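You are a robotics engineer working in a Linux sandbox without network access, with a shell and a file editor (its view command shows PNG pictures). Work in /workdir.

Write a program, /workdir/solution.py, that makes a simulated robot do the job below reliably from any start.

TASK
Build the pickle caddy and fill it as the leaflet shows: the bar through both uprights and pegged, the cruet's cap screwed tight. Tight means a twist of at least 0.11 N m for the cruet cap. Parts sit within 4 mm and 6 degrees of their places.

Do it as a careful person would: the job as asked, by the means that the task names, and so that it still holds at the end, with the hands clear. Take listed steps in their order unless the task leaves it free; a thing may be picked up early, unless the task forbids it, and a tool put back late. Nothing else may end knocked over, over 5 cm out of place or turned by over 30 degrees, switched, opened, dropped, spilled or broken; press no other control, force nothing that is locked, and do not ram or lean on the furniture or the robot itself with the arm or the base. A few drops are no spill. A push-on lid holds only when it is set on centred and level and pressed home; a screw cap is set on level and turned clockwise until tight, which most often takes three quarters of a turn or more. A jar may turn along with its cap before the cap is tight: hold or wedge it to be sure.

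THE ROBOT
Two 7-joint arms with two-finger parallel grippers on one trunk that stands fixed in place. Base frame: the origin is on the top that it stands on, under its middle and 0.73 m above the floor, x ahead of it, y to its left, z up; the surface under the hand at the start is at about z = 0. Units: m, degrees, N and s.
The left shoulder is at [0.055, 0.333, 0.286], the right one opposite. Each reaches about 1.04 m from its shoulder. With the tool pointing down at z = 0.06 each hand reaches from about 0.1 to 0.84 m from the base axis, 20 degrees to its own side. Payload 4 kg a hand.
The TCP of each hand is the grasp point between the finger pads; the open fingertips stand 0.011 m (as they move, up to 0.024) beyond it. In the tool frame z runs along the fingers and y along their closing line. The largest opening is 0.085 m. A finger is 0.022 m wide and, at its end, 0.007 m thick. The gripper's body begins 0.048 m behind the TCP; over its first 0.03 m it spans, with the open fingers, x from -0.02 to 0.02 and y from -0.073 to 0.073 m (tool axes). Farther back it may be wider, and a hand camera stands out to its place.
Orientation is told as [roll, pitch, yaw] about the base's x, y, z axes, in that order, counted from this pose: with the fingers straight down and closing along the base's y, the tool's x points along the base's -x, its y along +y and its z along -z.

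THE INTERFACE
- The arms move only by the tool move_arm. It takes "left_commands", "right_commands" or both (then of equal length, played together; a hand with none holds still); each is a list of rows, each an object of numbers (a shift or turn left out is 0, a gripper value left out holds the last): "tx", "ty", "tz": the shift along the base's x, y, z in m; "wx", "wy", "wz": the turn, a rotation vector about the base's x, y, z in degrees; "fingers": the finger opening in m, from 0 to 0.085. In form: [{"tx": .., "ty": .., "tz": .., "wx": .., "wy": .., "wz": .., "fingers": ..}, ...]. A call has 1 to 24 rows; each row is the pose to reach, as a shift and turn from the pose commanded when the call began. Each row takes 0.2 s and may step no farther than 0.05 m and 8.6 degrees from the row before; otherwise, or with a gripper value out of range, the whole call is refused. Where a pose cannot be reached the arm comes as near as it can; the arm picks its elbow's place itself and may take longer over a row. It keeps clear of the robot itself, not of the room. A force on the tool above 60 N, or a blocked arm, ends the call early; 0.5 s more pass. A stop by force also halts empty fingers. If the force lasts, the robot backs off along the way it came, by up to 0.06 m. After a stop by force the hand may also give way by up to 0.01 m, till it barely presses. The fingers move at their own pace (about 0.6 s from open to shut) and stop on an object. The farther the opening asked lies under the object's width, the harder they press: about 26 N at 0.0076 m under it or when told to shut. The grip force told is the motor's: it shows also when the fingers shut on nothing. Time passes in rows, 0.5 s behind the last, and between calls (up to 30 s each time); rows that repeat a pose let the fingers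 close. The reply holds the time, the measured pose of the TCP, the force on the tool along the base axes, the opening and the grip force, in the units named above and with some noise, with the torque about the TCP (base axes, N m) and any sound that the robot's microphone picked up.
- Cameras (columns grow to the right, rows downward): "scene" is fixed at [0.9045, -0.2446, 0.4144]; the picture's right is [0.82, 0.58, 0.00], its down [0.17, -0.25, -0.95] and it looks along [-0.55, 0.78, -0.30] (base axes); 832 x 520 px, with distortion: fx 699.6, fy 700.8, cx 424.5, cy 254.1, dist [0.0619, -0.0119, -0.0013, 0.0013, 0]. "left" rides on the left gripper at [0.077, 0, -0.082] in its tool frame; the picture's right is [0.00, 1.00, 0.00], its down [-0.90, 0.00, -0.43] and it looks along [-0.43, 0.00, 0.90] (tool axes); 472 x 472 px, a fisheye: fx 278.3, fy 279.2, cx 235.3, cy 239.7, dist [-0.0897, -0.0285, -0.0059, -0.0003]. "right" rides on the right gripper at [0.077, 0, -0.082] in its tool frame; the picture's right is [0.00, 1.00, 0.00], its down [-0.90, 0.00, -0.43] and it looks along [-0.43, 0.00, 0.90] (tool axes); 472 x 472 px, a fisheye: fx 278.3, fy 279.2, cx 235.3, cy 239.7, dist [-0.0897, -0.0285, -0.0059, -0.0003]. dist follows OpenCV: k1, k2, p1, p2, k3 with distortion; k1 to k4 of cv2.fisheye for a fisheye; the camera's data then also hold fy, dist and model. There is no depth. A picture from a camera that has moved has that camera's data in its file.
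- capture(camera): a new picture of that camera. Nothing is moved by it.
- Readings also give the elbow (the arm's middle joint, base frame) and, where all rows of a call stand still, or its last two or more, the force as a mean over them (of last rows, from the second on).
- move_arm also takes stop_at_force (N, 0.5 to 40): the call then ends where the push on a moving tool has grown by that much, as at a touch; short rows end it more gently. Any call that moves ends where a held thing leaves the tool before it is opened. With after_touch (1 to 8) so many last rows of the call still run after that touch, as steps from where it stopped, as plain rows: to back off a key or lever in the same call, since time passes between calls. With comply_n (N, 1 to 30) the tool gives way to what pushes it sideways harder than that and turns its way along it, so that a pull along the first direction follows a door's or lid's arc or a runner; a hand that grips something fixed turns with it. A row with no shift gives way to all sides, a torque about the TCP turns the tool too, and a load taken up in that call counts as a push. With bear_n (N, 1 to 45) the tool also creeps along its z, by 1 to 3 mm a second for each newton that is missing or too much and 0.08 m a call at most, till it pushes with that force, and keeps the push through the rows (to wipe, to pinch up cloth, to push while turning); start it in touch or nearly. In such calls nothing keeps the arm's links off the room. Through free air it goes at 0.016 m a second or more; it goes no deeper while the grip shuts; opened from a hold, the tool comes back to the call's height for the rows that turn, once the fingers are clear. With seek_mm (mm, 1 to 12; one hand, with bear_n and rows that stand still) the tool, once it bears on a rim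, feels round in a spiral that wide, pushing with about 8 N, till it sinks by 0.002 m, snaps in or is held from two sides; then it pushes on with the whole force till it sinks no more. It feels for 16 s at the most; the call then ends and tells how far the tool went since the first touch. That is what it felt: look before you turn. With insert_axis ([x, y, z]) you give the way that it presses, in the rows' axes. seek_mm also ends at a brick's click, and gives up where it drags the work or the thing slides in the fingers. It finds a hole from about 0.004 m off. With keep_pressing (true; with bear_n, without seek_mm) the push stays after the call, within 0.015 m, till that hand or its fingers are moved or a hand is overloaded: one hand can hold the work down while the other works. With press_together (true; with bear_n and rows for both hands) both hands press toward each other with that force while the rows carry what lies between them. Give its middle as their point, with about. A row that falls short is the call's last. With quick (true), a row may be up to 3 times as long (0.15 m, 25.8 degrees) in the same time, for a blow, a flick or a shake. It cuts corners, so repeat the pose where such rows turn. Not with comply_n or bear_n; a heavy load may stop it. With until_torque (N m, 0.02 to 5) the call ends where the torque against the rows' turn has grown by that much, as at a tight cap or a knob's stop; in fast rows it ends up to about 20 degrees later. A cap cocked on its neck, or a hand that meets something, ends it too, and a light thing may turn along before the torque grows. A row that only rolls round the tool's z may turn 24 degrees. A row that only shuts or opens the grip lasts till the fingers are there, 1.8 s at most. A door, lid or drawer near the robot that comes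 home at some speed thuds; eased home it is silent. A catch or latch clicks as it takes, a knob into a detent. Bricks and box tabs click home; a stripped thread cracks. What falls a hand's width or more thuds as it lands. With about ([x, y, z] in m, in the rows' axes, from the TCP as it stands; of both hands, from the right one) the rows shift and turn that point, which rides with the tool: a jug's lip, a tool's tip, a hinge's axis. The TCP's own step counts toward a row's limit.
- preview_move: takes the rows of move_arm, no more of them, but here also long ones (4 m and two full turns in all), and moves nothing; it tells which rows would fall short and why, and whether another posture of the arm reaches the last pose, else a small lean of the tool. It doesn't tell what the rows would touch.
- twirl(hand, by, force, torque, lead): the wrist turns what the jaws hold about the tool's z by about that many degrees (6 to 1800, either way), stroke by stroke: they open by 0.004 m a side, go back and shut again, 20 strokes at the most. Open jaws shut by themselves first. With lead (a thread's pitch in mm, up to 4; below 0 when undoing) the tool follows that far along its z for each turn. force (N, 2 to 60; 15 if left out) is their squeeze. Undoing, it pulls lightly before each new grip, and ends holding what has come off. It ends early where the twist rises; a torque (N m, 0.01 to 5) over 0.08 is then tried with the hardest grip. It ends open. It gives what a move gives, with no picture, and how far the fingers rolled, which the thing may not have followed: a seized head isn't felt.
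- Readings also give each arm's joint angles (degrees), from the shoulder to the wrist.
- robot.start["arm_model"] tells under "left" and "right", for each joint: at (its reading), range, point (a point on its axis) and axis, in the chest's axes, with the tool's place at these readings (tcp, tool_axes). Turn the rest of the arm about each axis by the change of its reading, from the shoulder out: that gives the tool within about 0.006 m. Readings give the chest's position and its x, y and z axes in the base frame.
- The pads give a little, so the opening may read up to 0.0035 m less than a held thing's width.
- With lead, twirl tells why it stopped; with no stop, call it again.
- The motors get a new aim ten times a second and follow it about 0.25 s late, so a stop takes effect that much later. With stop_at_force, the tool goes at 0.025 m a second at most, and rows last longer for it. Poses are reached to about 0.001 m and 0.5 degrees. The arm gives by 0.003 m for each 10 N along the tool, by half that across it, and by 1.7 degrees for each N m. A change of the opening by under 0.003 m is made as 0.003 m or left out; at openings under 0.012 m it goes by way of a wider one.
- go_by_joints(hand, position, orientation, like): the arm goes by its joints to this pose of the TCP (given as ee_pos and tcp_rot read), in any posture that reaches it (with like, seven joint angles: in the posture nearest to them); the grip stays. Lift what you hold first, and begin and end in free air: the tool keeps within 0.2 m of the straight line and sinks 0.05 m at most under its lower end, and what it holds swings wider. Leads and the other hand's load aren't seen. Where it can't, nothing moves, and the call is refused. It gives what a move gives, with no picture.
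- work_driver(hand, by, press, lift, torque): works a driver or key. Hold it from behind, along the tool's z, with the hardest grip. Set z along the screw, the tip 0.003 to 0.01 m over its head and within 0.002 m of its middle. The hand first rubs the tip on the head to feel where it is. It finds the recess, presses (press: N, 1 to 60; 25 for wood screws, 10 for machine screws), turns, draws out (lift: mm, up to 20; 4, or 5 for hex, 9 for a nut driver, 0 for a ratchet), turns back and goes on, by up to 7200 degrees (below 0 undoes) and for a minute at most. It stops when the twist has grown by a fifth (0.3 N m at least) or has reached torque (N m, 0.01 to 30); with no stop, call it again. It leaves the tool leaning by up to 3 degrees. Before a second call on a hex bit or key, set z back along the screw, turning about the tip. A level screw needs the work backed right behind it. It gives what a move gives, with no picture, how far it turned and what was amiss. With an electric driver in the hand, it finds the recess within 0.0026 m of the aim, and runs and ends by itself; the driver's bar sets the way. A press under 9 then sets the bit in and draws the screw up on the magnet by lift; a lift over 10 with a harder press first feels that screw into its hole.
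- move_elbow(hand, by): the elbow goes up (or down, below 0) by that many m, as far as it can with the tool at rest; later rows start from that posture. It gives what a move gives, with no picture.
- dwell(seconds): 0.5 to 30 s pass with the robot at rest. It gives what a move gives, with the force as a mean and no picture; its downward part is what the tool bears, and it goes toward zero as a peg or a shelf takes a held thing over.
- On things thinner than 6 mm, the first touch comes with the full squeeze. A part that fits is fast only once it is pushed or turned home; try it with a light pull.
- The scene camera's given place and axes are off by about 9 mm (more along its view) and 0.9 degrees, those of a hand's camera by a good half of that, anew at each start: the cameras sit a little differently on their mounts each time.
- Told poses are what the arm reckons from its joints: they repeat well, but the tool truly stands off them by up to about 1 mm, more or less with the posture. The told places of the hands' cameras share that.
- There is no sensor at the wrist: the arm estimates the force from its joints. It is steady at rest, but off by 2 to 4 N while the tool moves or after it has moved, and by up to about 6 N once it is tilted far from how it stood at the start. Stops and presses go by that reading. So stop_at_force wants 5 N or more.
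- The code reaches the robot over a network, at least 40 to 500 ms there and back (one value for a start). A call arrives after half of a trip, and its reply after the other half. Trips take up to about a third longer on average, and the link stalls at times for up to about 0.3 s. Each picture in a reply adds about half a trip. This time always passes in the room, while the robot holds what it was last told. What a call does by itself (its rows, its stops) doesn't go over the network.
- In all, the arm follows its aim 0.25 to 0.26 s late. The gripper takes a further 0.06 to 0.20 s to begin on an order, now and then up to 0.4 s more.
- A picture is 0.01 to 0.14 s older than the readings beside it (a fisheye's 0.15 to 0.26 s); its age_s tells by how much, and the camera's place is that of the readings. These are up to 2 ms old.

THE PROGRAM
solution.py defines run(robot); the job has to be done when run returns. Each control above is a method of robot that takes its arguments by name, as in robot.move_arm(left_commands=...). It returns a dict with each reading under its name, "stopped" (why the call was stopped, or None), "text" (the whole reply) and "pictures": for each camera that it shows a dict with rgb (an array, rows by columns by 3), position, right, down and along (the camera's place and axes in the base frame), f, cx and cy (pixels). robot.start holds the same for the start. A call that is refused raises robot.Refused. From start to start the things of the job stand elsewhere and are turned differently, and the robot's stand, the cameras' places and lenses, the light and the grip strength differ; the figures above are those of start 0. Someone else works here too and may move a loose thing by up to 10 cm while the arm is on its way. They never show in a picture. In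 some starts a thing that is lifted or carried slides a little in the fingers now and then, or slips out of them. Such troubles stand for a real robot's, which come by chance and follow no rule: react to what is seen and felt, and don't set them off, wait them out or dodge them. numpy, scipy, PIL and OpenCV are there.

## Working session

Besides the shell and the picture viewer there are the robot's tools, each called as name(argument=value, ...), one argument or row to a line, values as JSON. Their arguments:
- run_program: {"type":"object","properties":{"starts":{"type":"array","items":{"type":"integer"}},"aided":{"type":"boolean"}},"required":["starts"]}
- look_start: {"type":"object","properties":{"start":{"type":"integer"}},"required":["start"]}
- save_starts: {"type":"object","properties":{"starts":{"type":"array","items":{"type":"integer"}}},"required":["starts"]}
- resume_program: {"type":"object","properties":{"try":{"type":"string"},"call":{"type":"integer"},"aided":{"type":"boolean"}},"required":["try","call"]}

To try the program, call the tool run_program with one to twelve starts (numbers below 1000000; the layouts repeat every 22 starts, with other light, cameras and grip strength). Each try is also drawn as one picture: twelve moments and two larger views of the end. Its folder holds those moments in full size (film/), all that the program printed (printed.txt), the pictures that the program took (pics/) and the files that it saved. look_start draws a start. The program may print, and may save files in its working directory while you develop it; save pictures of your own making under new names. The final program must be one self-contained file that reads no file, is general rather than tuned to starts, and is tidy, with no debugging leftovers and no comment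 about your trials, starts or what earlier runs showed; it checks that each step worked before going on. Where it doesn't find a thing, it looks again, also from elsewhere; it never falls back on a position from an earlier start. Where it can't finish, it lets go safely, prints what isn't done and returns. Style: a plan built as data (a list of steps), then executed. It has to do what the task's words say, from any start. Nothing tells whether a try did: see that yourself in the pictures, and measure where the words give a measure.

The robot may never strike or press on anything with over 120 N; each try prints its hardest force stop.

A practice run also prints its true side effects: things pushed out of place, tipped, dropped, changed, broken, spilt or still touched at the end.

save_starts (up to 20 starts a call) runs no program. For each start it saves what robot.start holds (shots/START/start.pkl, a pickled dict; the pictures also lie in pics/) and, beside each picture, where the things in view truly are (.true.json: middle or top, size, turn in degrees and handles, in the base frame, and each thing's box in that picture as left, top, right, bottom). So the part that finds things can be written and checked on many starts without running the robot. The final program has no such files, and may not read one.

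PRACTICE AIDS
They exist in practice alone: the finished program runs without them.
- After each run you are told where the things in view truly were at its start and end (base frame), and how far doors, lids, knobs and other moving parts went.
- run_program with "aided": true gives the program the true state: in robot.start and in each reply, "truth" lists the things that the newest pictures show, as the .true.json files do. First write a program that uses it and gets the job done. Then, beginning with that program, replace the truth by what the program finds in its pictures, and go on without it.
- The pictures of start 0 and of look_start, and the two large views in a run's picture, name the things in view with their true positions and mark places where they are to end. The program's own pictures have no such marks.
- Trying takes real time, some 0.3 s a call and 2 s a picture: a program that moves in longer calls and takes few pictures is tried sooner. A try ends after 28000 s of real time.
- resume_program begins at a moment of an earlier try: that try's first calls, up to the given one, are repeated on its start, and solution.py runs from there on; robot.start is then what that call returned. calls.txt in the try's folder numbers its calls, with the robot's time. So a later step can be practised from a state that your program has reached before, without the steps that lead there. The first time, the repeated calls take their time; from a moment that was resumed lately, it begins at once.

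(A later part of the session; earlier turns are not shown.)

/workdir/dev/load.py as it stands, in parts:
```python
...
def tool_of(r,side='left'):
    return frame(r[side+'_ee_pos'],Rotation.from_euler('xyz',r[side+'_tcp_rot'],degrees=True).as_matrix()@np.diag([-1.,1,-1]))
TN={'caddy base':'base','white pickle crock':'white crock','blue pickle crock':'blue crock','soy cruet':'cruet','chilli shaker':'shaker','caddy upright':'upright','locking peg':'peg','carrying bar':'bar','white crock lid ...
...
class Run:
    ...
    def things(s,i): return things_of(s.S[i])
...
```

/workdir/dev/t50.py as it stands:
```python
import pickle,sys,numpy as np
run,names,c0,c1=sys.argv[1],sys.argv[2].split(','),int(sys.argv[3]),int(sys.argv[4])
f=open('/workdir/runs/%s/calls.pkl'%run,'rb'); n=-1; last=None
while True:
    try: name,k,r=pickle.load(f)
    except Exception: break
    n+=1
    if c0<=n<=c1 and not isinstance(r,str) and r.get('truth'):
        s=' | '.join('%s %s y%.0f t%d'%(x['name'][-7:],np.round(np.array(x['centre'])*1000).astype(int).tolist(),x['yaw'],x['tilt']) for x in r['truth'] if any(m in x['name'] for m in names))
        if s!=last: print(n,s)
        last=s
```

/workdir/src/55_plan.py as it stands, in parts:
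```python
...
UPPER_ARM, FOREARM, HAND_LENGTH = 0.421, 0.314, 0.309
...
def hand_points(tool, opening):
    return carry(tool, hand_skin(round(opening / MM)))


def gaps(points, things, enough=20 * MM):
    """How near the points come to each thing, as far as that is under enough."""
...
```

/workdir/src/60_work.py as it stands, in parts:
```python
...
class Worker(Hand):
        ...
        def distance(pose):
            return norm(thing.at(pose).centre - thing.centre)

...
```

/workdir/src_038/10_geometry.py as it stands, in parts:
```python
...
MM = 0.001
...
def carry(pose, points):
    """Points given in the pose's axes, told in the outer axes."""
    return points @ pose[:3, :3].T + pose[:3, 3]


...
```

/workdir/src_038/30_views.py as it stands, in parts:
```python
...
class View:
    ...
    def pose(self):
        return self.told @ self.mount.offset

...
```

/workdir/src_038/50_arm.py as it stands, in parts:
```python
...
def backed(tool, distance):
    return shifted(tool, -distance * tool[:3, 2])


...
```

```bash
cd /workdir; grep -v "^  #" runs/040_start117/log.txt | sed -n '/==== STEP peg 1/,$p' | cut -c1-170 | head -70
```

```text
==== STEP peg 1 call 546 t864
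FIND_STRAYS set()
SEE_BASE base (365.2 609.4 24.0) T0.0 err(0.2 -0.6 0.0) trueT0 yawerr0.4 sc(92) cpu0
SEE_BAR bar (365.8 609.4 142.0) T0.0 err(0.8 -0.6 0.0) trueT0 yawerr-0.5 seat(0.0 0.6 130.0) sc(78) cpu0
LOCATE 0.81 peg 1 (421.4 889.2 38.1) T0.2 err(1.4 -0.8 0.1) trueT0 yawerr-0.4 sc(80 81 11 23) cpu0
TAKE peg 1 cost2.2 grip[0, 0, 44] tilt0 roll57>55
TAKE peg 1 (421.4 889.2 38.1) T0.1 err(1.4 -0.8 0.1) trueT0 yawerr-0.1 sc(90 83) cpu0
DROP peg 1 row 4 of 11 (401.8 791.5 200.7)
!!!! TROUBLE the peg 1 slipped out of the fingers
RECOVER 
FIND_STRAYS set()
SEE_BASE base (365.3 609.5 24.0) T0.0 err(0.3 -0.5 0.0) trueT0 yawerr0.4 sc(92) cpu0
SEE_BAR bar (365.9 609.5 142.0) T0.0 err(0.9 -0.5 0.0) trueT0 yawerr-0.5 seat(0.1 0.5 130.0) sc(79) cpu0
LOCATE 0.73 peg 1 (404.7 749.8 15.5) T90.1 err(0.7 -1.2 -0.5) trueT90 yawerr-63.6 sc(23 18 58 22 14 29) cpu1
LOCATE 0.77 peg 1 (404.7 749.8 15.7) T90.4 err(0.7 -1.2 -0.3) trueT90 yawerr-34.2 sc(79 77 22 77 30) cpu0
SET_RIGHT peg 1
TAKE peg 1 cost30.3 grip[0, 0, 46] tilt30 roll-32>51
TAKE peg 1 (404.7 749.9 15.7) T90.9 err(0.7 -1.1 -0.3) trueT90 yawerr-42.3 sc(76 76) cpu0
SEE_LOAD True slide-0.0 peg 1 (290.1 798.6 40.3) T89.7 err(0.1 -0.4 0.3) trueT89 yawerr38.3 inhand(40.2 0.5 5.9)(-49.8 -0.3 28.4) sc(77) cpu0
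LOCATE 0.72 peg 1 (291.2 799.8 15.5) T89.8 err(1.2 -0.2 -0.5) trueT90 yawerr-52.7 sc(73 72 22 72 23) cpu0
TAKE peg 1 cost26.3 grip[0, 0, 25] tilt45 roll90>-103
!!!! TROUBLE the hand did not get to its goal
RECOVER 
FIND_STRAYS set()
SEE_BASE base (365.1 609.5 24.0) T0.0 err(0.1 -0.5 0.0) trueT0 yawerr0.4 sc(95) cpu0
SEE_BAR bar (365.6 609.3 142.0) T0.0 err(0.6 -0.7 0.0) trueT0 yawerr-0.5 seat(0.2 0.5 130.0) sc(79) cpu0
LOCATE 0.75 peg 1 (291.0 799.9 15.5) T89.9 err(1.0 -0.1 -0.5) trueT90 yawerr-70.9 sc(75 75 21 75 24) cpu0
TAKE peg 1 cost26.6 grip[0, 0, 25] tilt45 roll-90>77
!!!! TROUBLE the hand did not get to its goal
RECOVER 
FIND_STRAYS set()
SEE_BASE base (365.1 609.3 24.0) T0.0 err(0.1 -0.7 0.0) trueT0 yawerr0.4 sc(89) cpu0
SEE_BAR bar (365.9 609.3 142.0) T0.0 err(0.9 -0.7 0.0) trueT0 yawerr-0.4 seat(-0.1 0.8 130.0) sc(73) cpu0
LOCATE 0.73 peg 1 (290.9 799.8 15.4) T90.0 err(0.9 -0.2 -0.6) trueT90 yawerr-88.9 sc(74 73 19 73 23) cpu0
TAKE peg 1 cost30.7 grip[0, 0, 25] tilt45 roll90>-103
TAKE peg 1 (290.7 799.8 15.1) T90.2 err(0.7 -0.2 -0.9) trueT90 yawerr66.5 sc(66 70) cpu0
SEE_LOAD True slide-0.0 peg 1 (423.0 889.9 75.4) T0.3 err(3.0 0.9 -0.6) trueT1 yawerr-1.1 inhand(16.7 0.8 51.6)(-40.5 -0.1 -40.5) sc(71) cpu0
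INSERT height -0.6 sc(71) cpu0
LOCATE 0.79 peg 1 (421.2 889.0 38.1) T0.1 err(1.2 0.0 0.1) trueT0 yawerr0.6 sc(79 79 14 17) cpu0
TAKE peg 1 cost2.5 grip[0, 0, 44] tilt0 roll-34>55
TAKE peg 1 (421.2 889.0 38.2) T0.3 err(1.2 0.0 0.2) trueT0 yawerr1.0 sc(81 73) cpu0
SEE_BASE base (365.4 609.2 24.0) T0.0 err(0.4 -0.8 0.0) trueT0 yawerr0.3 sc(93) cpu0
SEE_LOAD True slide-0.0 peg 1 (375.7 707.5 197.2) T0.6 err(-0.3 -1.5 0.2) trueT0 yawerr0.1 inhand(-0.0 1.1 63.8)(-0.1 -0.2 -57.3) sc(64) cpu0
SEE_BAR bar (365.9 609.2 142.0) T0.0 err(0.9 -0.8 0.0) trueT0 yawerr-0.4 seat(-0.1 0.5 130.0) sc(82) cpu0
SEE_BASE base (365.3 609.5 24.0) T0.0 err(0.3 -0.5 0.0) trueT0 yawerr0.3 sc(92) cpu0
SEE_LOAD True slide0.0 peg 1 (375.3 708.7 182.9) T0.0 err(-0.7 -0.3 -0.1) trueT1 yawerr-0.5 inhand(-0.2 0.7 63.8)(-0.1 -0.2 -57.3) sc(79) cpu0
SEE_BAR bar (365.6 609.6 142.0) T0.0 err(0.6 -0.4 0.0) trueT0 yawerr0.4 seat(-0.0 0.3 130.0) sc(79) cpu0
SEE_BASE base (365.4 609.5 24.0) T0.0 err(0.4 -0.5 0.0) trueT0 yawerr0.3 sc(93) cpu0
SEE_LOAD True slide-0.0 peg 1 (374.7 707.9 183.5) T0.3 err(-0.3 -1.1 -0.5) trueT0 yawerr0.0 inhand(0.2 0.8 63.8)(-0.1 -0.2 -57.3) sc(82) cpu0
SEE_BAR bar (365.4 609.6 142.0) T0.0 err(0.4 0.6 0.0) trueT0 yawerr0.3 seat(-0.0 -0.0 130.0) sc(79) cpu0
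SEE_BASE base (365.4 609.6 24.0) T0.0 err(0.4 -0.4 0.0) trueT0 yawerr0.3 sc(92) cpu0
SEE_LOAD True slide0.0 peg 1 (376.5 708.6 183.5) T0.1 err(-0.5 -0.4 -0.5) trueT0 yawerr0.2 inhand(-0.1 0.8 63.8)(-0.1 -0.2 -57.3) sc(81) cpu0
SEE_BAR bar (365.6 609.7 142.0) T0.0 err(0.6 -0.3 0.0) trueT0 yawerr0.3 seat(-0.0 0.1 130.0) sc(78) cpu0
SEE_BASE base (365.3 609.3 24.0) T0.0 err(0.3 -0.7 0.0) trueT0 yawerr0.4 sc(94) cpu0
SEE_LOAD True slide0.0 peg 1 (373.7 708.4 183.1) T0.1 err(-0.3 -0.6 0.1) trueT0 yawerr0.1 inhand(0.0 0.6 63.8)(-0.1 -0.2 -57.3) sc(83) cpu0
SEE_BAR bar (365.3 609.4 142.0) T0.0 err(0.3 -0.6 0.0) trueT0 yawerr0.2 seat(-0.0 -0.0 130.0) sc(81) cpu0
INSERT height -0.7 sc(92 81 78 94 83 81) cpu1
SEE_BASE base (365.4 609.5 24.0) T0.0 err(0.4 -0.5 0.0) trueT0 yawerr0.4 sc(92) cpu0
IS_SEATED True peg 1 (375.5 709.1 154.0) T0.0 err(0.5 1.1 -0.0) trueT0 yawerr0.2 sc(80) cpu0
==== DONE peg 1 t1179
==== STEP peg 2 call 694 t1179
FIND_STRAYS set()
SEE_BASE base (365.2 609.2 24.0) T0.0 err(0.2 -0.8 0.0) trueT0 yawerr0.3 sc(88) cpu0
SEE_BAR bar (365.5 609.6 142.0) T0.0 err(0.5 -0.4 0.0) trueT0 yawerr0.1 seat(-0.3 0.2 130.0) sc(84) cpu0
LOCATE 0.74 peg 2 (420.5 309.2 38.3) T0.3 err(0.5 -0.8 0.3) trueT0 yawerr-0.0 sc(76 74 21 12) cpu0
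TAKE peg 2 cost2.0 grip[0, 0, 44] tilt0 roll-4>36
TAKE peg 2 (420.6 309.2 38.6) T0.4 err(0.6 -0.8 0.6) trueT0 yawerr-0.1 sc(87 79) cpu0
DROP peg 2 row 9 of 12 (355.2 510.2 265.8)
!!!! TROUBLE the peg 2 slipped out of the fingers
RECOVER 
```

```bash
cd /workdir; grep -n -B6 "did not get to its goal" runs/040_start117/log.txt | cut -c1-330; grep -v "^  #" runs/040_start117/log.txt | sed -n '/DROP peg 2/,$p' | cut -c1-170 | head -40
```

```text
816-  #604 move 11  t984 (290.5 799.2 115.3) (0.0 0.2 -89.6) F(1.0 0.1 -0.2) T(0.05 0.05 0.01) op32.9 (-47 42 29 87 -22 57 -8) 
817-  #605 dwel 0 second=0.5 t985 (290.4 799.3 115.2) (0.0 0.2 -89.7) F(0.6 -0.2 -0.2) T(0.08 -0.03 0.01) op32.9 (-47 42 29 87 -22 57 -8) 
818-  #606 capt
819-LOCATE 0.72 peg 1 (291.2 799.8 15.5) T89.8 err(1.2 -0.2 -0.5) trueT90 yawerr-52.7 sc(73 72 22 72 23) cpu0
820-TAKE peg 1 cost26.3 grip[0, 0, 25] tilt45 roll90>-103
821-  #607 move 16  t992 (231.7 809.7 91.8) (-3.8 44.1 177.7) F(0.4 -1.4 1.9) T(0.28 0.21 0.31) op42.2 (-121 55 -42 101 -20 35 111) ['the left forearm leant on something, up to 67 N', 'hardest press of base, trunk or arm so far: 67 N', 'stopped in row 16 (left hand): the arm was blocked (forearm on something outside); the comman
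822:!!!! TROUBLE the hand did not get to its goal
--
838-  #619 dwel 0 second=0.5 t1011 (290.6 799.5 113.9) (-0.1 -0.1 170.1) F(-0.5 -1.1 -0.3) T(0.34 -0.05 0.06) op42.2 (-76 42 -20 86 16 55 61) ['hardest press of base, trunk or arm so far: 67 N']
839-  #620 capt
840-LOCATE 0.75 peg 1 (291.0 799.9 15.5) T89.9 err(1.0 -0.1 -0.5) trueT90 yawerr-70.9 sc(75 75 21 75 24) cpu0
841-TAKE peg 1 cost26.6 grip[0, 0, 25] tilt45 roll-90>77
842-  #621 move 24  t1047 (236.4 766.4 102.5) (0.1 -42.5 -9.7) F(-1.1 0.1 1.0) T(0.27 0.00 0.08) op42.2 (-88 44 9 101 -55 63 -37) ['hardest press of base, trunk or arm so far: 67 N']
843-  #622 move 4  t1049 (235.7 800.2 77.8) (1.2 -44.1 -0.7) F(0.0 -1.6 1.8) T(0.32 0.17 0.15) op42.2 (-91 47 6 103 -63 57 -35) ['the left forearm leant on something, up to 49 N', 'hardest press of base, trunk or arm so far: 67 N', 'stopped in row 4 (left hand): the arm was blocked; the commanded pose is now the measured one']
844:!!!! TROUBLE the hand did not get to its goal
DROP peg 2 row 9 of 12 (355.2 510.2 265.8)
!!!! TROUBLE the peg 2 slipped out of the fingers
RECOVER 
FIND_STRAYS set()
SEE_BASE base (365.2 609.2 24.0) T0.0 err(0.2 -0.8 0.0) trueT0 yawerr0.4 sc(85) cpu0
SEE_BAR bar (365.5 608.8 142.0) T0.0 err(0.5 -1.2 0.0) trueT0 yawerr0.1 seat(0.4 0.3 130.0) sc(64) cpu0
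LOCATE 0.21 peg 2 (349.1 515.8 38.0) T0.0 err(-9.9 13.8 -138.0) trueT0 yawerr-63.8 sc(0 0 0 0 0 0) cpu4
LOCATE 0.07 peg 2 (349.1 515.8 38.0) T0.0 err(-9.9 13.8 -138.0) trueT0 yawerr-63.8 sc(0 0 0 10 0 7) cpu3
!!!! TROUBLE the peg 2 is not to be seen
RECOVER 
FIND_STRAYS {'peg 2'}
LOCATE 0.05 peg 2 (349.1 515.8 38.0) T0.0 err(-9.9 13.8 -138.0) trueT0 yawerr-63.8 sc(0 0 0 0 0 0) cpu2
SEE_BASE base (365.1 609.2 24.0) T0.0 err(0.1 -0.8 0.0) trueT0 yawerr0.4 sc(86) cpu0
SEE_BAR bar (365.5 609.9 142.0) T0.0 err(0.5 -0.1 0.0) trueT0 yawerr0.1 seat(-0.7 0.3 130.0) sc(69) cpu0
LOCATE 0.05 peg 2 (349.1 515.8 38.0) T0.0 err(-25.9 -192.2 -116.0) trueT0 yawerr-62.8 sc(0 0 0 0 0 0) cpu3
LOCATE 0.05 peg 2 (349.1 515.8 38.0) T0.0 err(-25.9 -192.2 -116.0) trueT0 yawerr-62.8 sc(0 0 0 0 0 0) cpu3
!!!! TROUBLE the peg 2 is not to be seen
RECOVER 
FIND_STRAYS set()
SEE_BASE base (365.1 609.2 24.0) T0.0 err(0.1 -0.8 0.0) trueT0 yawerr0.4 sc(92) cpu0
SEE_BAR bar (365.6 610.7 142.0) T0.0 err(0.6 0.7 0.0) trueT0 yawerr0.1 seat(-1.5 0.3 130.0) sc(76) cpu0
LOCATE 0.06 peg 2 (349.1 515.8 38.0) T0.0 err(-25.9 -192.2 -116.0) trueT0 yawerr-62.8 sc(0 0 0 0 0 0) cpu3
LOCATE 0.05 peg 2 (349.1 515.8 38.0) T0.0 err(-25.9 -192.2 -116.0) trueT0 yawerr-62.8 sc(0 0 0 0 0 0) cpu3
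!!!! TROUBLE the peg 2 is not to be seen
==== FAILED peg 2 t1428
RECOVER 
RECOVER 
```

```bash
cd /workdir; for s in 105 111 119; do echo "== $s"; grep -v "^  #" runs/040_start$s/log.txt | grep -v "^SEE_\|^RECOVER\|^FIND_STR\|^TURN_CAP\|^ENTER\|^SLIDE" | awk '/DROP/{p=1} /==== DONE/{if(p)print; p=0} p' | cut -c1-150 | head -64; done
```

```text
== 105
DROP upright 1 row 4 of 10 (452.5 748.8 194.7)
!!!! TROUBLE the upright 1 slipped out of the fingers
LOCATE 0.76 upright 1 (441.9 716.1 39.1) T70.7 err(-0.1 0.1 -0.9) trueT71 yawerr-7.6 sc(14 34 13 33 24 31) cpu3
LOCATE 0.74 upright 1 (441.8 716.4 40.8) T70.5 err(-0.2 0.4 0.8) trueT71 yawerr-0.3 sc(74 73 18 74 29) cpu1
TAKE upright 1 cost19.0 grip[0, 0, 85] tilt39 roll-46>132
TAKE upright 1 (441.8 716.3 40.9) T70.9 err(-0.2 0.3 0.9) trueT71 yawerr0.9 sc(82 76) cpu0
INSERT height 0.5 sc(74) cpu0
LOCATE 0.86 upright 1 (441.0 850.3 85.2) T0.1 err(-0.0 0.3 0.2) trueT0 yawerr-0.3 sc(86 86 56 36) cpu0
TAKE upright 1 cost0.2 grip[0, 0, 125] tilt0 roll-36>-27
TAKE upright 1 (440.9 850.2 85.3) T0.2 err(-0.1 0.2 0.3) trueT0 yawerr-0.3 sc(87 86) cpu0
INSERT height 0.6 sc(70 51 63 48 42 44) cpu1
IS_SEATED True upright 1 (451.7 691.3 91.0) T0.0 err(-0.3 0.3 -0.0) trueT0 yawerr0.3 sc(79) cpu0
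==== DONE upright 1 t184
DROP upright 2 row 6 of 8 (389.5 526.8 193.2)
!!!! TROUBLE the upright 2 slipped out of the fingers
LOCATE 0.70 upright 2 (361.7 454.6 29.2) T100.7 err(-1.3 -0.4 -0.8) trueT100 yawerr10.9 sc(70 56 69 51 45 71) cpu7
LOCATE 0.77 upright 2 (361.9 455.1 32.0) T101.2 err(-1.1 0.1 2.0) trueT100 yawerr0.2 sc(77 77 41 77 52) cpu1
SET_RIGHT upright 2
TAKE upright 2 cost20.0 grip[0, 0, 85] tilt11 roll122>-48
!!!! TROUBLE the fingers did not close on the upright 2 as they should
LOCATE 0.70 upright 2 (361.4 454.8 29.9) T100.8 err(-0.6 -0.2 -0.1) trueT100 yawerr12.2 sc(70 70 42 70 52) cpu1
SET_RIGHT upright 2
TAKE upright 2 cost20.4 grip[0, 0, 85] tilt11 roll-60>132
!!!! TROUBLE the fingers did not close on the upright 2 as they should
LOCATE 0.71 upright 2 (361.8 455.0 30.9) T100.8 err(-1.2 -0.0 0.9) trueT100 yawerr2.6 sc(71 71 45 71 47) cpu1
SET_RIGHT upright 2
TAKE upright 2 cost23.9 grip[0, 0, 85] tilt11 roll122>-48
!!!! TROUBLE the fingers did not close on the upright 2 as they should
LOCATE 0.73 upright 2 (360.1 455.7 30.3) T100.8 err(-0.9 -0.3 0.3) trueT100 yawerr17.0 sc(73 73 53 73 53) cpu1
SET_RIGHT upright 2
TAKE upright 2 cost24.4 grip[0, 0, 85] tilt11 roll-59>132
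!!!! TROUBLE the fingers did not close on the upright 2 as they should
LOCATE 0.65 upright 2 (358.6 456.2 30.8) T101.0 err(-0.4 0.2 0.8) trueT100 yawerr2.1 sc(65 65 38 57 38) cpu1
SET_RIGHT upright 2
TAKE upright 2 cost36.2 grip[0, 0, 85] tilt11 roll123>-47
TAKE upright 2 (358.1 457.1 29.4) T99.8 err(-0.9 1.1 -0.6) trueT100 yawerr6.2 sc(63 54) cpu0
!!!! TROUBLE the upright 2 slipped out of the fingers
LOCATE 0.57 upright 2 (344.2 428.1 17.5) T89.7 err(-0.8 0.1 0.5) trueT90 yawerr83.0 sc(63 27 26 13 27 24) cpu8
TAKE upright 2 cost22.2 grip[0, 0, 85] tilt33 roll-31>-113
TAKE upright 2 (344.7 428.1 17.1) T89.8 err(-0.3 0.1 0.1) trueT90 yawerr33.2 sc(82 65) cpu0
!!!! TROUBLE the upright 2 hangs askew in the fingers
LOCATE 0.68 upright 2 (344.4 428.3 17.1) T89.9 err(-0.6 0.3 0.1) trueT90 yawerr-34.0 sc(68 68 43 67 43) cpu1
TAKE upright 2 cost22.4 grip[0, 0, 85] tilt33 roll-31>-113
TAKE upright 2 (344.9 428.0 17.2) T89.9 err(-0.1 0.0 0.2) trueT90 yawerr40.5 sc(84 68) cpu0
INSERT height 0.7 sc(70) cpu0
LOCATE 0.75 upright 2 (439.8 449.4 85.1) T0.1 err(-0.2 0.4 0.1) trueT0 yawerr-0.4 sc(76 75 47 51) cpu0
TAKE upright 2 cost0.3 grip[0, 0, 125] tilt0 roll-73>-39
TAKE upright 2 (439.8 449.5 85.1) T0.1 err(-0.2 0.5 0.1) trueT0 yawerr-0.1 sc(84 81) cpu0
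INSERT height -0.0 sc(84 82) cpu0
IS_SEATED True upright 2 (389.7 526.7 91.0) T0.0 err(-0.3 0.7 0.0) trueT0 yawerr0.3 sc(85) cpu0
==== DONE upright 2 t474
DROP peg 1 row 6 of 12 (470.9 764.5 237.1)
!!!! TROUBLE the peg 1 slipped out of the fingers
LOCATE 0.73 peg 1 (460.9 728.5 29.2) T55.7 err(-0.1 0.5 1.2) trueT58 yawerr-21.1 sc(38 67 26 28 53 44) cpu4
LOCATE 0.70 peg 1 (461.3 728.4 28.6) T56.1 err(0.3 0.4 0.6) trueT58 yawerr-1.6 sc(71 70 23 70 25) cpu0
SET_RIGHT peg 1
GET_HELP False peg 1 (461.3 728.4 28.6) T56.1 err(0.3 0.4 0.6) trueT58 yawerr-1.6 sc() cpu0
GET_HELP False peg 1 (461.3 728.4 28.6) T56.1 err(0.3 0.4 0.6) trueT58 yawerr-1.6 sc() cpu0
DRAG peg 1 (461.3 728.4 28.6) T56.1 err(0.3 0.4 0.6) trueT58 yawerr-1.6
DRAG False peg 1 (461.3 728.4 28.6) T56.1 err(0.3 0.4 0.6) trueT58 yawerr-1.6 sc() cpu10
!!!! TROUBLE the peg 1 cannot be reached
LOCATE 0.72 peg 1 (461.3 728.7 28.7) T56.0 err(0.3 0.7 0.7) trueT58 yawerr-4.6 sc(71 71 23 72 16) cpu0
SET_RIGHT peg 1
GET_HELP False peg 1 (461.3 728.7 28.7) T56.0 err(0.3 0.7 0.7) trueT58 yawerr-4.6 sc() cpu0
== 111
DROP peg 1 row 8 of 11 (341.6 589.0 265.0)
!!!! TROUBLE the peg 1 slipped out of the fingers
LOCATE 0.54 peg 1 (453.3 560.9 15.5) T90.0 err(-1.7 -0.1 -0.5) trueT90 yawerr-67.8 sc(0 57 14 59 18 36) cpu4
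LOCATE 0.73 peg 1 (453.4 561.4 15.5) T89.8 err(-1.6 0.4 -0.5) trueT90 yawerr-28.3 sc(73 72 21 73 59) cpu0
SET_RIGHT peg 1
TAKE peg 1 cost22.3 grip[0, 0, 38] tilt0 roll39>-74
TAKE peg 1 (453.4 561.5 15.5) T89.8 err(-1.6 0.5 -0.5) trueT90 yawerr-26.5 sc(73 73) cpu0
LOCATE 0.78 peg 1 (359.9 383.8 15.5) T90.2 err(-1.1 -0.2 -0.5) trueT90 yawerr-21.2 sc(78 78 23 78 29) cpu0
TAKE peg 1 cost22.2 grip[0, 0, 25] tilt45 roll-116>-50
TAKE peg 1 (359.9 383.8 15.4) T90.3 err(-1.1 -0.2 -0.6) trueT90 yawerr-17.1 sc(72 76) cpu0
INSERT height 0.5 sc(75) cpu0
LOCATE 0.78 peg 1 (434.9 411.4 38.2) T0.2 err(-1.1 0.4 0.2) trueT0 yawerr0.6 sc(78 78 17 17) cpu0
TAKE peg 1 cost2.1 grip[0, 0, 44] tilt0 roll10>52
TAKE peg 1 (434.8 411.4 38.1) T0.3 err(-1.2 0.4 0.1) trueT0 yawerr0.6 sc(89 78) cpu0
INSERT height -0.5 sc(95 70 73) cpu0
IS_SEATED True peg 1 (342.0 590.1 154.0) T0.0 err(-2.0 -0.9 0.0) trueT0 yawerr-0.5 sc(83) cpu0
==== DONE peg 1 t1257
DROP peg 2 row 9 of 12 (376.7 782.9 265.1)
!!!! TROUBLE the peg 2 slipped out of the fingers
LOCATE 0.27 peg 2 (286.6 746.1 15.5) T90.0 err(-85.4 -20.9 -150.5) trueT120 yawerr25.7 sc(32 30 26 16 13 17) cpu4
LOCATE 0.59 peg 2 (404.3 754.3 38.0) T0.0 err(32.3 -12.7 -128.0) trueT120 yawerr82.0 sc(28 15 14 42 28 11) cpu4
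!!!! TROUBLE the peg 2 is not to be seen
LOCATE 0.15 peg 2 (404.3 754.3 38.0) T0.0 err(32.3 -12.7 -128.0) trueT120 yawerr82.0 sc(0 0 0 0 0 0) cpu3
LOCATE 0.11 peg 2 (404.3 754.3 38.0) T0.0 err(32.3 -12.7 -128.0) trueT120 yawerr82.0 sc(0 0 0 0 0 0) cpu3
LOCATE 0.13 peg 2 (404.3 754.3 38.0) T0.0 err(32.3 -12.7 -128.0) trueT120 yawerr82.0 sc(0 0 0 0 0 0) cpu3
!!!! TROUBLE the peg 2 is not to be seen
LOCATE 0.12 peg 2 (404.3 754.3 38.0) T0.0 err(32.3 -12.7 -128.0) trueT120 yawerr82.0 sc(0 0 0 0 0 0) cpu3
LOCATE 0.12 peg 2 (404.3 754.3 38.0) T0.0 err(32.3 -12.7 -128.0) trueT120 yawerr82.0 sc(0 0 0 0 0 0) cpu3
LOCATE 0.09 peg 2 (404.3 754.3 38.0) T0.0 err(32.3 -12.7 -128.0) trueT120 yawerr82.0 sc(0 0 0 0 0 0) cpu3
!!!! TROUBLE the peg 2 is not to be seen
==== FAILED peg 2 t1550
== 119
DROP upright 1 row 10 of 15 (346.5 621.6 200.6)
!!!! TROUBLE the upright 1 slipped out of the fingers
LOCATE 0.35 upright 1 (337.4 592.0 85.0) T0.3 err(-16.6 -24.0 -24.0) trueT0 yawerr-0.9 sc(12 13 16 15 14 17) cpu7
LOCATE 0.32 upright 1 (370.5 698.2 41.1) T89.8 err(16.5 82.2 -67.9) trueT0 yawerr48.6 sc(30 13 14 29 21 21) cpu7
LOCATE 0.28 upright 1 (344.9 637.9 41.0) T90.3 err(-9.1 21.9 -68.0) trueT0 yawerr78.4 sc(21 33 12 11 40 16) cpu9
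LOCATE 0.36 upright 1 (373.8 699.1 40.9) T90.0 err(-66.2 -150.9 -44.1) trueT0 yawerr12.6 sc(17 29 10 18 17 11) cpu8
LOCATE 0.29 upright 1 (343.9 643.0 40.9) T89.9 err(92.9 67.0 8.9) trueT112 yawerr-7.8 sc(23 10 14 11 24 11) cpu8
LOCATE 0.35 upright 1 (372.5 700.0 40.9) T90.2 err(-67.5 -150.0 -44.1) trueT0 yawerr-82.0 sc(28 15 13 30 21 13) cpu9
!!!! TROUBLE the upright 1 is not to be seen
LOCATE 0.39 upright 1 (374.3 701.9 17.2) T90.2 err(-65.7 -148.1 -67.8) trueT0 yawerr-31.0 sc(18 9 13 12 12 27) cpu8
LOCATE 0.54 upright 1 (375.0 701.6 16.1) T91.3 err(-65.0 -148.4 -68.9) trueT0 yawerr10.4 sc(8 13 11 14 12 18) cpu9
SET_RIGHT upright 1
GET_HELP False upright 1 (375.0 701.6 16.1) T91.3 err(-65.0 -148.4 -68.9) trueT0 yawerr10.4 sc() cpu0
GET_HELP False upright 1 (375.0 701.6 16.1) T91.3 err(-65.0 -148.4 -68.9) trueT0 yawerr10.4 sc() cpu0
DRAG upright 1 (375.0 701.6 16.1) T91.3 err(-65.0 -148.4 -68.9) trueT0 yawerr10.4
DRAG False upright 1 (375.0 701.6 16.1) T91.3 err(-65.0 -148.4 -68.9) trueT0 yawerr10.4 sc() cpu7
!!!! TROUBLE the upright 1 cannot be reached
LOCATE 0.65 upright 1 (374.5 703.2 24.4) T89.7 err(-65.5 -146.8 -60.6) trueT0 yawerr18.8 sc(42 37 65 24 29) cpu1
SET_RIGHT upright 1
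GET_HELP False upright 1 (374.5 703.2 24.4) T89.7 err(-65.5 -146.8 -60.6) trueT0 yawerr18.8 sc() cpu0
GET_HELP False upright 1 (374.5 703.2 24.4) T89.7 err(-65.5 -146.8 -60.6) trueT0 yawerr18.8 sc() cpu0
DRAG upright 1 (374.5 703.2 24.4) T89.7 err(-65.5 -146.8 -60.6) trueT0 yawerr18.8
DRAG True upright 1 (403.5 711.0 24.4) T89.7 err(-36.5 -139.0 -60.6) trueT0 yawerr18.8 sc() cpu30
LOCATE 0.58 upright 1 (400.0 710.5 22.4) T89.6 err(-40.0 -139.5 -62.6) trueT0 yawerr17.8 sc(11 13 18 12 10 12) cpu9
SET_RIGHT upright 1
GET_HELP False upright 1 (400.0 710.5 22.4) T89.6 err(-40.0 -139.5 -62.6) trueT0 yawerr17.8 sc() cpu0
GET_HELP False upright 1 (400.0 710.5 22.4) T89.6 err(-40.0 -139.5 -62.6) trueT0 yawerr17.8 sc() cpu0
DRAG upright 1 (400.0 710.5 22.4) T89.6 err(-40.0 -139.5 -62.6) trueT0 yawerr17.8
DRAG True upright 1 (410.0 710.5 22.4) T89.6 err(-30.0 -139.5 -62.6) trueT0 yawerr17.8 sc() cpu30
LOCATE 0.50 upright 1 (408.9 710.5 24.6) T90.0 err(-31.1 -139.5 -60.4) trueT0 yawerr15.8 sc(37 28 32 15 17 29) cpu9
SET_RIGHT upright 1
GET_HELP False upright 1 (408.9 710.5 24.6) T90.0 err(-31.1 -139.5 -60.4) trueT0 yawerr15.8 sc() cpu0
GET_HELP False upright 1 (408.9 710.5 24.6) T90.0 err(-31.1 -139.5 -60.4) trueT0 yawerr15.8 sc() cpu0
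DRAG upright 1 (408.9 710.5 24.6) T90.0 err(-31.1 -139.5 -60.4) trueT0 yawerr15.8
DRAG True upright 1 (416.0 717.6 24.6) T90.0 err(-24.0 -132.4 -60.4) trueT0 yawerr15.8 sc() cpu35
LOCATE 0.24 upright 1 (417.2 714.0 23.4) T93.6 err(-22.8 -136.0 -61.6) trueT0 yawerr-2.5 sc(30 36 31 42 27 31) cpu9
LOCATE 0.41 upright 1 (417.4 713.9 22.8) T90.0 err(-22.6 -136.1 -62.2) trueT0 yawerr15.9 sc(23 35 29 40 28 38) cpu9
LOCATE 0.81 upright 1 (251.8 564.4 29.0) T109.0 err(-0.2 -0.6 -0.0) trueT109 yawerr1.0 sc(57 57 84 84 84 84) cpu9
LOCATE 0.79 upright 1 (251.6 564.4 28.3) T109.2 err(-0.4 -0.6 -0.7) trueT109 yawerr-0.4 sc(79 79 29 59 30) cpu1
SET_RIGHT upright 1
TAKE upright 1 cost26.6 grip[0, 0, 85] tilt4 roll-125>31
TAKE upright 1 (251.9 564.4 28.5) T109.0 err(-0.1 -0.6 -0.5) trueT109 yawerr-0.5 sc(85 75) cpu0
LOCATE 0.64 upright 1 (471.5 529.6 17.0) T89.5 err(-0.5 -0.4 0.0) trueT90 yawerr-46.4 sc(67 64 43 64 43) cpu1
!!!! TROUBLE the upright 1 could not be set right
LOCATE 0.67 upright 1 (471.5 529.5 17.4) T89.3 err(-0.5 -0.5 0.4) trueT90 yawerr-20.3 sc(69 67 44 67 44) cpu1
TAKE upright 1 cost23.7 grip[0, 0, 85] tilt32 roll19>-113
TAKE upright 1 (471.5 529.7 17.2) T90.0 err(-0.5 -0.3 0.2) trueT90 yawerr60.2 sc(89 77) cpu0
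INSERT height 0.4 sc(69) cpu0
LOCATE 0.81 upright 1 (439.6 450.2 85.1) T0.1 err(-0.4 0.2 0.1) trueT0 yawerr0.5 sc(82 81 54 53) cpu0
TAKE upright 1 cost0.6 grip[0, 0, 125] tilt0 roll-72>30
TAKE upright 1 (439.8 450.1 85.2) T0.1 err(-0.2 0.1 0.2) trueT0 yawerr0.2 sc(88 83) cpu0
INSERT height 0.2 sc(26 42 20 74 93 76) cpu2
IS_SEATED True upright 1 (344.9 640.4 91.0) T0.0 err(0.9 -0.6 0.0) trueT0 yawerr-0.1 sc(88) cpu0
==== DONE upright 1 t643
DROP peg 1 row 6 of 21 (449.0 464.6 185.0)
!!!! TROUBLE the peg 1 slipped out of the fingers
LOCATE 0.79 peg 1 (482.2 431.8 15.5) T90.0 err(-0.8 -0.2 -0.5) trueT90 yawerr27.9 sc(20 79 24 16 14 11) cpu1
LOCATE 0.73 peg 1 (482.1 431.6 15.6) T89.8 err(-0.9 -0.4 -0.4) trueT90 yawerr67.4 sc(72 73 21 73 21) cpu0
TAKE peg 1 cost22.6 grip[0, 0, 25] tilt45 roll52>123
TAKE peg 1 (482.3 431.7 15.9) T90.1 err(-0.7 -0.3 -0.1) trueT90 yawerr19.8 sc(74 69) cpu0
INSERT height 0.5 sc(63) cpu0
LOCATE 0.77 peg 1 (469.8 359.6 38.3) T0.1 err(-0.2 0.6 0.3) trueT0 yawerr-0.1 sc(75 77 22 8) cpu0
TAKE peg 1 cost2.2 grip[0, 0, 44] tilt0 roll4>-58
TAKE peg 1 (469.9 359.4 38.5) T0.1 err(-0.1 0.4 0.5) trueT0 yawerr-0.5 sc(89 80) cpu0
```

```bash
cd /workdir; grep -c "leant on\|was blocked" runs/0[234]*/log.txt | grep -v ":0"; grep -h "leant on" runs/0[234]*/log.txt | cut -c1-260 | head -20; grep "leaflet" runs/040_start117/log.txt | head -2; python3 dev/t50.py 040_start117 leaflet 0 100
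```

```text
runs/023_start1/log.txt:2
runs/024_start5/log.txt:2
runs/026_start5/log.txt:5
runs/027_start27/log.txt:4
runs/027_start30/log.txt:13
runs/027_start31/log.txt:3
runs/031_start71/log.txt:3
runs/033_start77/log.txt:4
runs/033_start78/log.txt:4
runs/033_start83/log.txt:4
runs/033_start85/log.txt:21
runs/040_start110/log.txt:2
runs/040_start115/log.txt:3
runs/040_start117/log.txt:4
  #458 move 16  t680 (180.3 917.2 78.3) (-0.4 44.9 -134.5) F(-1.2 3.2 0.2) T(-0.42 -0.17 -0.04) op52.5 (-124 57 -46 109 -14 -4 72) ['the left forearm leant on something, up to 12 N']
  #461 move 1  t683 (184.6 920.4 70.5) (-0.1 45.0 -134.8) F(-2.2 3.4 0.7) T(-0.37 -0.46 0.06) op52.5 (-123 58 -46 108 -13 -4 72) ['the left forearm leant on something, up to 34 N', 'stops so far: 1', 'stopped in row 1 (left hand): the arm was blocked; the comm
  #143 move 1  t250 (376.0 1028.0 54.4) (10.9 9.3 -112.8) F(2.2 0.3 -0.2) T(-0.07 -0.01 0.24) op55.2 (-66 75 24 24 -36 76 12) ['the left upper arm leant on something, up to 10 N']
  #144 move 4  t252 (376.3 1027.3 78.5) (10.8 9.3 -112.8) F(2.1 0.5 -3.1) T(-0.07 0.18 0.10) op55.2 (-66 74 24 22 -36 79 10) ['the left upper arm leant on something, up to 10 N']
  #141 move 2  t252 (362.1 1027.3 91.7) (15.8 12.4 -123.4) F(1.8 0.9 -0.7) T(-0.16 0.25 0.07) op74.0 (-71 74 20 20 -39 82 25) ['the left upper arm leant on something, up to 7 N']
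  #142 move 8 stop_a=8 t254 (375.1 1028.0 55.6) (15.6 12.0 -123.3) F(0.2 -0.3 -0.5) T(0.04 -0.21 0.21) op74.0 (-70 77 20 19 -39 80 24) ['the left upper arm leant on something, up to 18 N']
  #143 move 1  t255 (376.1 1027.8 55.1) (15.3 11.7 -122.9) F(0.8 0.1 -0.6) T(-0.14 0.00 0.09) op55.2 (-70 77 20 18 -38 80 23) ['the left upper arm leant on something, up to 18 N']
  #144 move 4  t257 (375.8 1027.1 78.0) (15.3 11.6 -122.9) F(1.4 1.0 -3.0) T(-0.07 0.15 0.12) op55.2 (-70 76 20 16 -38 83 22) ['the left upper arm leant on something, up to 16 N']
  #145 move 24  t263 (342.3 522.1 163.7) (1.1 31.3 140.1) F(0.2 -0.1 1.0) T(0.25 0.28 0.20) op55.2 (-64 21 -3 122 -38 52 130) ['the left upper arm leant on something, up to 11 N']
  #307 move 8 stop_a=8 t579 (378.0 1027.3 56.5) (9.1 9.1 -108.9) F(0.5 -0.9 -1.0) T(0.01 0.26 0.15) op73.9 (-58 78 65 26 -74 83 12) ['the left upper arm leant on something, up to 11 N']
  #308 move 1  t581 (377.4 1027.9 55.7) (9.1 9.2 -108.9) F(0.7 -1.1 -1.1) T(0.06 0.19 0.15) op55.7 (-58 78 65 27 -74 83 13) ['the left upper arm leant on something, up to 10 N']
  #309 move 4  t582 (376.3 1027.3 77.8) (9.0 9.1 -108.9) F(0.0 0.0 -4.4) T(0.01 0.09 0.01) op55.7 (-59 77 65 25 -72 84 11) ['the left upper arm leant on something, up to 11 N']
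  #310 move 24  t589 (354.1 549.1 212.1) (1.3 30.2 145.1) F(0.3 -1.2 -2.9) T(0.07 0.10 0.21) op55.7 (-21 22 54 116 -48 72 134) ['the left upper arm leant on something, up to 13 N']
  #69 move 8 stop_a=8 t125 (242.8 675.7 69.6) (-0.9 37.9 174.6) F(0.8 0.7 0.2) T(-0.11 0.09 -0.29) op74.5 (-123 50 -46 122 -12 20 105) ['the left forearm leant on something, up to 67 N', 'hardest press of base, trunk or arm so far: 65 N', 'stopped in row 7 (le
  #70 move 3  t126 (224.4 676.3 92.5) (-0.8 37.9 174.8) F(0.9 0.2 -0.2) T(-0.16 0.06 -0.03) op74.5 (-127 47 -48 122 -12 25 105) ['the left forearm leant on something, up to 9 N', 'hardest press of base, trunk or arm so far: 65 N']
  #81 move 8 stop_a=8 t145 (243.1 673.1 68.5) (-1.8 37.8 173.6) F(-0.1 0.0 1.1) T(-0.19 0.06 -0.10) op74.5 (-127 54 -53 123 8 19 86) ['the left forearm leant on something, up to 66 N', 'hardest press of base, trunk or arm so far: 65 N', 'stopped in row 7 (left
  #82 move 3  t146 (223.5 673.0 91.0) (-1.6 37.8 173.9) F(1.3 0.1 -0.6) T(-0.09 0.08 -0.02) op74.5 (-132 52 -56 122 7 24 87) ['the left forearm leant on something, up to 17 N', 'hardest press of base, trunk or arm so far: 65 N']
  #89 move 14  t160 (222.9 668.5 93.4) (-0.4 37.4 174.2) F(0.0 1.2 1.8) T(-0.07 0.23 -0.31) op73.9 (-134 55 -62 122 21 27 73) ['the left upper arm leant on something, up to 34 N', 'hardest press of base, trunk or arm so far: 65 N']
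  #90 dwel 0 second=0.5 t161 (223.0 668.6 92.3) (-0.3 37.4 174.3) F(0.1 1.5 1.1) T(-0.14 0.11 -0.36) op73.9 (-134 55 -62 122 21 27 73) ['the left upper arm leant on something, up to 29 N', 'hardest press of base, trunk or arm so far: 65 N']
  #92 move 1  t162 (229.9 666.2 82.8) (0.1 38.1 175.0) F(-1.9 1.3 0.5) T(-0.22 -0.14 -0.17) op74.5 (-133 57 -61 123 22 24 72) ['the left upper arm leant on something, up to 19 N', 'hardest press of base, trunk or arm so far: 65 N']
    leaflet (-32.4 651.0 76.8) T54.0
0 leaflet [46, 649, 133] y89 t0
9 
18 leaflet [46, 649, 133] y89 t0
21 
27 leaflet [46, 649, 133] y89 t0
33 
46 leaflet [46, 649, 133] y89 t0
61 
74 leaflet [46, 649, 133] y89 t0
```

```bash
cd /workdir/dev; export OMP_NUM_THREADS=1 OPENBLAS_NUM_THREADS=1; sed -n 50,100p load.py; cat > t51.py <<'EOF'
from load import *
R=Run('040_start117')
T=R.things(606)
L=T['leaflet']; print('leaflet',np.round(L.pose[:3,3]*1000),[np.round(carry(L.pose,np.array(p)*MM)*1000) for p in((-328,-210,0),(-328,210,0),(0,0,0))])
for c in (607,621,622):
    r=R.C[c][2]; t=tool_of(r)
    print(c,'wrist',np.round(backed(t,HAND_LENGTH)[:3,3]*1000),'elbow',np.round(np.array(r['left_elbow'])*1000),'gap',np.round(gaps(hand_points(t,0.042),[L],0.1)*1000), r['text'][-400:] if c==607 else '')
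    w=backed(t,HAND_LENGTH)[:3,3]; e=np.array(r['left_elbow'])
    print('  forearm axis to leaflet',np.round(L.distance(np.linspace(w,e,8))*1000))
st=R.C[0][2]
print([ (x['name'],x['centre'],x.get('size'),x.get('yaw')) for x in st['truth'] if x['name'] not in TN or 'leaflet' in x['name']])
EOF
python3 t51.py
```

```text
def states(run):
    f=open(sorted(glob.glob(f'/workdir/runs/{run}*/states.pkl'))[0],'rb'); out={}
    while True:
        try: k,v=pickle.load(f); out[k]=v
        except EOFError: return out
def things_of(st):
    out={}
    for k,(n,p) in st['things'].items():
        so,pa=PARTS[n] if n in PARTS else ({'table':TABLE,'column':COLUMN,'board':BOARD,'leaflet':LEAFLET_STAND}.get(n) or RACKS[PARTS[k[8:]][0]],'black')
        out[k]=Thing(n,so,pa,np.array(p))
    return out
class Run:
    def __init__(s,run):
        s.C=calls(run); s.S=states(run); s.m=Mount(); s.caps=[i for i,c in enumerate(s.C) if c[0]=='capture']; s.m.offset=s.S[s.caps[-1]]['mount']
    def view(s,i):
        r=s.C[i][2]; last=s.C[i-1][2]; v=View(r['pictures']['left'],tool_of(last),last['left_opening'],s.m); v.truth=r.get('truth'); return v
    def things(s,i): return things_of(s.S[i])
    def after(s,i): return things_of(s.S[s.caps[min(s.caps.index(i)+1,len(s.caps)-1)]])
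    def truth(s,i,t):
        c=[x for x in s.C[i][2].get('truth') or [] if TN.get(x['name'])==t.name.rstrip(' 12')]
        return min(c,key=lambda x:norm(t.centre-x['centre'])) if c else None
leaflet [141. 648.   0.] [array([-56., 441., 265.]), array([-48., 861., 265.]), array([141., 648.,   0.])]
607 wrist [ 16. 798. 313.] elbow [-123.  619.  531.] gap [100.  21.] allow a turn about the tool's z of: [140.0, -320.0]
the left forearm leant on something, up to 67 N
chest position: [0.0, -0.0003, 0.2858]
chest axes: [[1.0, 0.0, 0.0], [0.0, 1.0, 0.0002], [0.0, -0.0002, 1.0]]
hardest press of base, trunk or arm so far: 67 N
stops so far: 1
stopped in row 16 (left hand): the arm was blocked (forearm on something outside); the commanded pose is now the measured one
  forearm axis to leaflet [ 81.  92. 113. 141. 173. 206. 240. 275.]
621 wrist [ 31. 801. 330.] elbow [ 64. 623. 588.] gap [100.  25.] 
  forearm axis to leaflet [103. 133. 165. 200. 235. 271. 307. 343.]
622 wrist [ 21. 796. 300.] elbow [ 50. 639. 571.] gap [100.   7.] 
  forearm axis to leaflet [ 77. 104. 137. 172. 209. 246. 284. 322.]
[('pickle caddy leaflet', [0.046, 0.649, 0.133], [0.42, 0.193, 0.265], 89.0), ('teal t-shirt', [0.278, -0.14, 0.022], None, None)]
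```

```bash
cd /workdir; for r in 031_start71 033_start77 033_start78 033_start83 033_start85 040_start110 040_start115; do echo == $r; grep "leant on\|was blocked" runs/$r/log.txt | sed -E "s/F\(.*op/op/; s/'hardest[^']*',? ?//" | cut -c1-210 | head -5; grep -m1 "  leaflet" runs/$r/log.txt; done
```

```text
== 031_start71
  #141 move 9 stop_a=8 t303 (376.6 1027.6 54.1) (10.9 9.3 -112.1) op73.9 (-68 74 10 24 -22 74 8) ['the left upper arm leant on something, up to 5 N']
  #142 move 1  t305 (376.2 1027.6 54.6) (11.0 9.3 -112.1) op55.2 (-68 74 10 24 -22 74 8) ['the left upper arm leant on something, up to 5 N']
  #143 move 4  t307 (376.1 1027.6 78.5) (10.9 9.3 -112.1) op55.2 (-69 73 10 22 -22 77 7) ['the left upper arm leant on something, up to 8 N']
    leaflet (12.2 624.4 76.8) T54.0
== 033_start77
  #745 move 15  t1322 (232.2 788.2 83.0) (0.4 -44.5 -12.3) opped in row 15 (left hand): the arm was blocked (hand on something outside); the commanded pose is now the measured one']
  #759 move 10  t1348 (231.0 791.5 77.5) (-1.5 44.9 167.5) op41.9 (-123 63 -50 94 -1 45 103) ['the left forearm leant on something, up to 13 N']
  #760 dwel 0 second=0.5 t1349 (230.8 791.7 77.2) (-1.5 44.8 167.5) op41.9 (-123 63 -50 94 -1 45 103) ['the left forearm leant on something, up to 13 N']
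  #762 move 1  t1350 (236.8 787.0 63.6) (0.5 44.9 168.9) op41.9 (-122 64 -49 94 -1 44 103) ['the left forearm leant on something, up to 16 N']
    leaflet (-34.1 597.7 76.8) T54.0
== 033_start78
  #286 move 13  t522 (328.9 397.2 65.7) (19.3 57.3 151.8) op50.1 (-111 80 -60 134 25 24 80) ['the left forearm leant on something, up to 12 N']
  #290 move 9 stop_a=8 t527 (357.1 364.3 38.2) (17.9 57.2 149.6) op50.1 (-101 82 -54 135 28 12 79) ['the left upper arm leant on something, up to 12 N']
  #291 move 1  t529 (357.0 364.3 37.8) (17.8 57.1 149.6) op31.5 (-101 82 -54 135 28 12 79) ['the left upper arm leant on something, up to 8 N']
  #292 move 4  t530 (356.4 364.2 62.5) (17.9 57.1 149.6) op31.5 (-102 79 -58 137 26 14 77) ['the left upper arm leant on something, up to 7 N']
    leaflet (31.5 652.8 76.8) T54.0
== 033_start83
  #631 move 18  t1139 (280.3 807.1 89.1) (2.8 -44.9 -7.5) op42.1 (-74 50 26 98 -72 72 -32) ['the left forearm leant on something, up to 60 N', ]
  #632 move 4  t1140 (280.5 804.7 88.8) (1.5 -45.0 -6.5) opped in row 4 (left hand): the arm was blocked (forearm on something outside); the commanded pose is now the measured one']
  #633 move 2  t1142 (258.5 804.7 108.0) (0.5 -45.0 -5.7) op42.1 (-75 48 28 97 -69 75 -35) ['the left forearm leant on something, up to 7 N', ]
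  #646 move 10  t1170 (280.1 799.6 73.4) (-0.5 -44.6 -5.6) op42.1 (-75 51 23 98 -70 70 -34) ['the left forearm leant on something, up to 5 N', ]
    leaflet (15.8 652.1 76.8) T54.0
== 033_start85
  #736 move 24  t1402 (482.1 382.0 129.2) (-0.2 45.3 89.7) op24.0 (-69 73 -77 93 27 67 86) ['the left upper arm leant on something, up to 9 N']
  #737 move 3  t1403 (482.8 381.2 98.2) (0.2 45.0 89.4) op24.0 (-68 76 -75 93 29 65 87) ['the left upper arm leant on something, up to 31 N', ]
  #738 dwel 0 second=0.5 t1404 (483.5 381.3 97.4) (0.3 44.9 89.5) op24.0 (-68 76 -75 93 30 65 86) ['the left upper arm leant on something, up to 31 N', ]
  #740 move 4 stop_a=9 t1406 (483.6 380.6 79.3) (0.1 44.6 89.8) op24.0 (-68 77 -74 94 31 63 87) ['the left upper arm leant on something, up to 39 N', ]
  #741 move 11 stop_a=7 t1407 (483.8 381.4 78.4) (0.1 44.6 89.8) opped in row 4 (left hand): the force on the tool changed by as much as was asked; the commanded pose now lies on the row's line, as far along as
    leaflet (14.1 621.9 76.8) T54.0
== 040_start110
  #837 move 9 stop_a=8 t1486 (225.0 680.9 50.5) (-0.7 33.6 -163.2) opped in row 8 (left hand): the arm was blocked (forearm on something outside); the commanded pose is now the measured one']
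  #855 move 8 stop_a=8 t1547 (230.8 680.4 40.3) (-0.6 33.4 -162.7) op42.0 (-118 48 -41 134 23 -6 50) ['the left forearm leant on something, up to 5 N']
    leaflet (11.1 651.7 76.8) T54.0
== 040_start115
  #141 move 9 stop_a=8 t270 (377.1 1027.2 54.2) (12.9 10.6 -116.3) op74.0 (-70 74 9 24 -24 74 14) ['the left upper arm leant on something, up to 6 N']
  #142 move 1  t272 (376.9 1027.1 54.6) (12.8 10.7 -116.3) op54.0 (-70 74 9 25 -24 74 14) ['the left upper arm leant on something, up to 5 N']
  #143 move 4  t274 (377.1 1026.3 78.0) (12.8 10.6 -116.3) op54.0 (-70 73 9 23 -24 76 13) ['the left upper arm leant on something, up to 10 N']
    leaflet (13.8 625.8 76.8) T54.0
```

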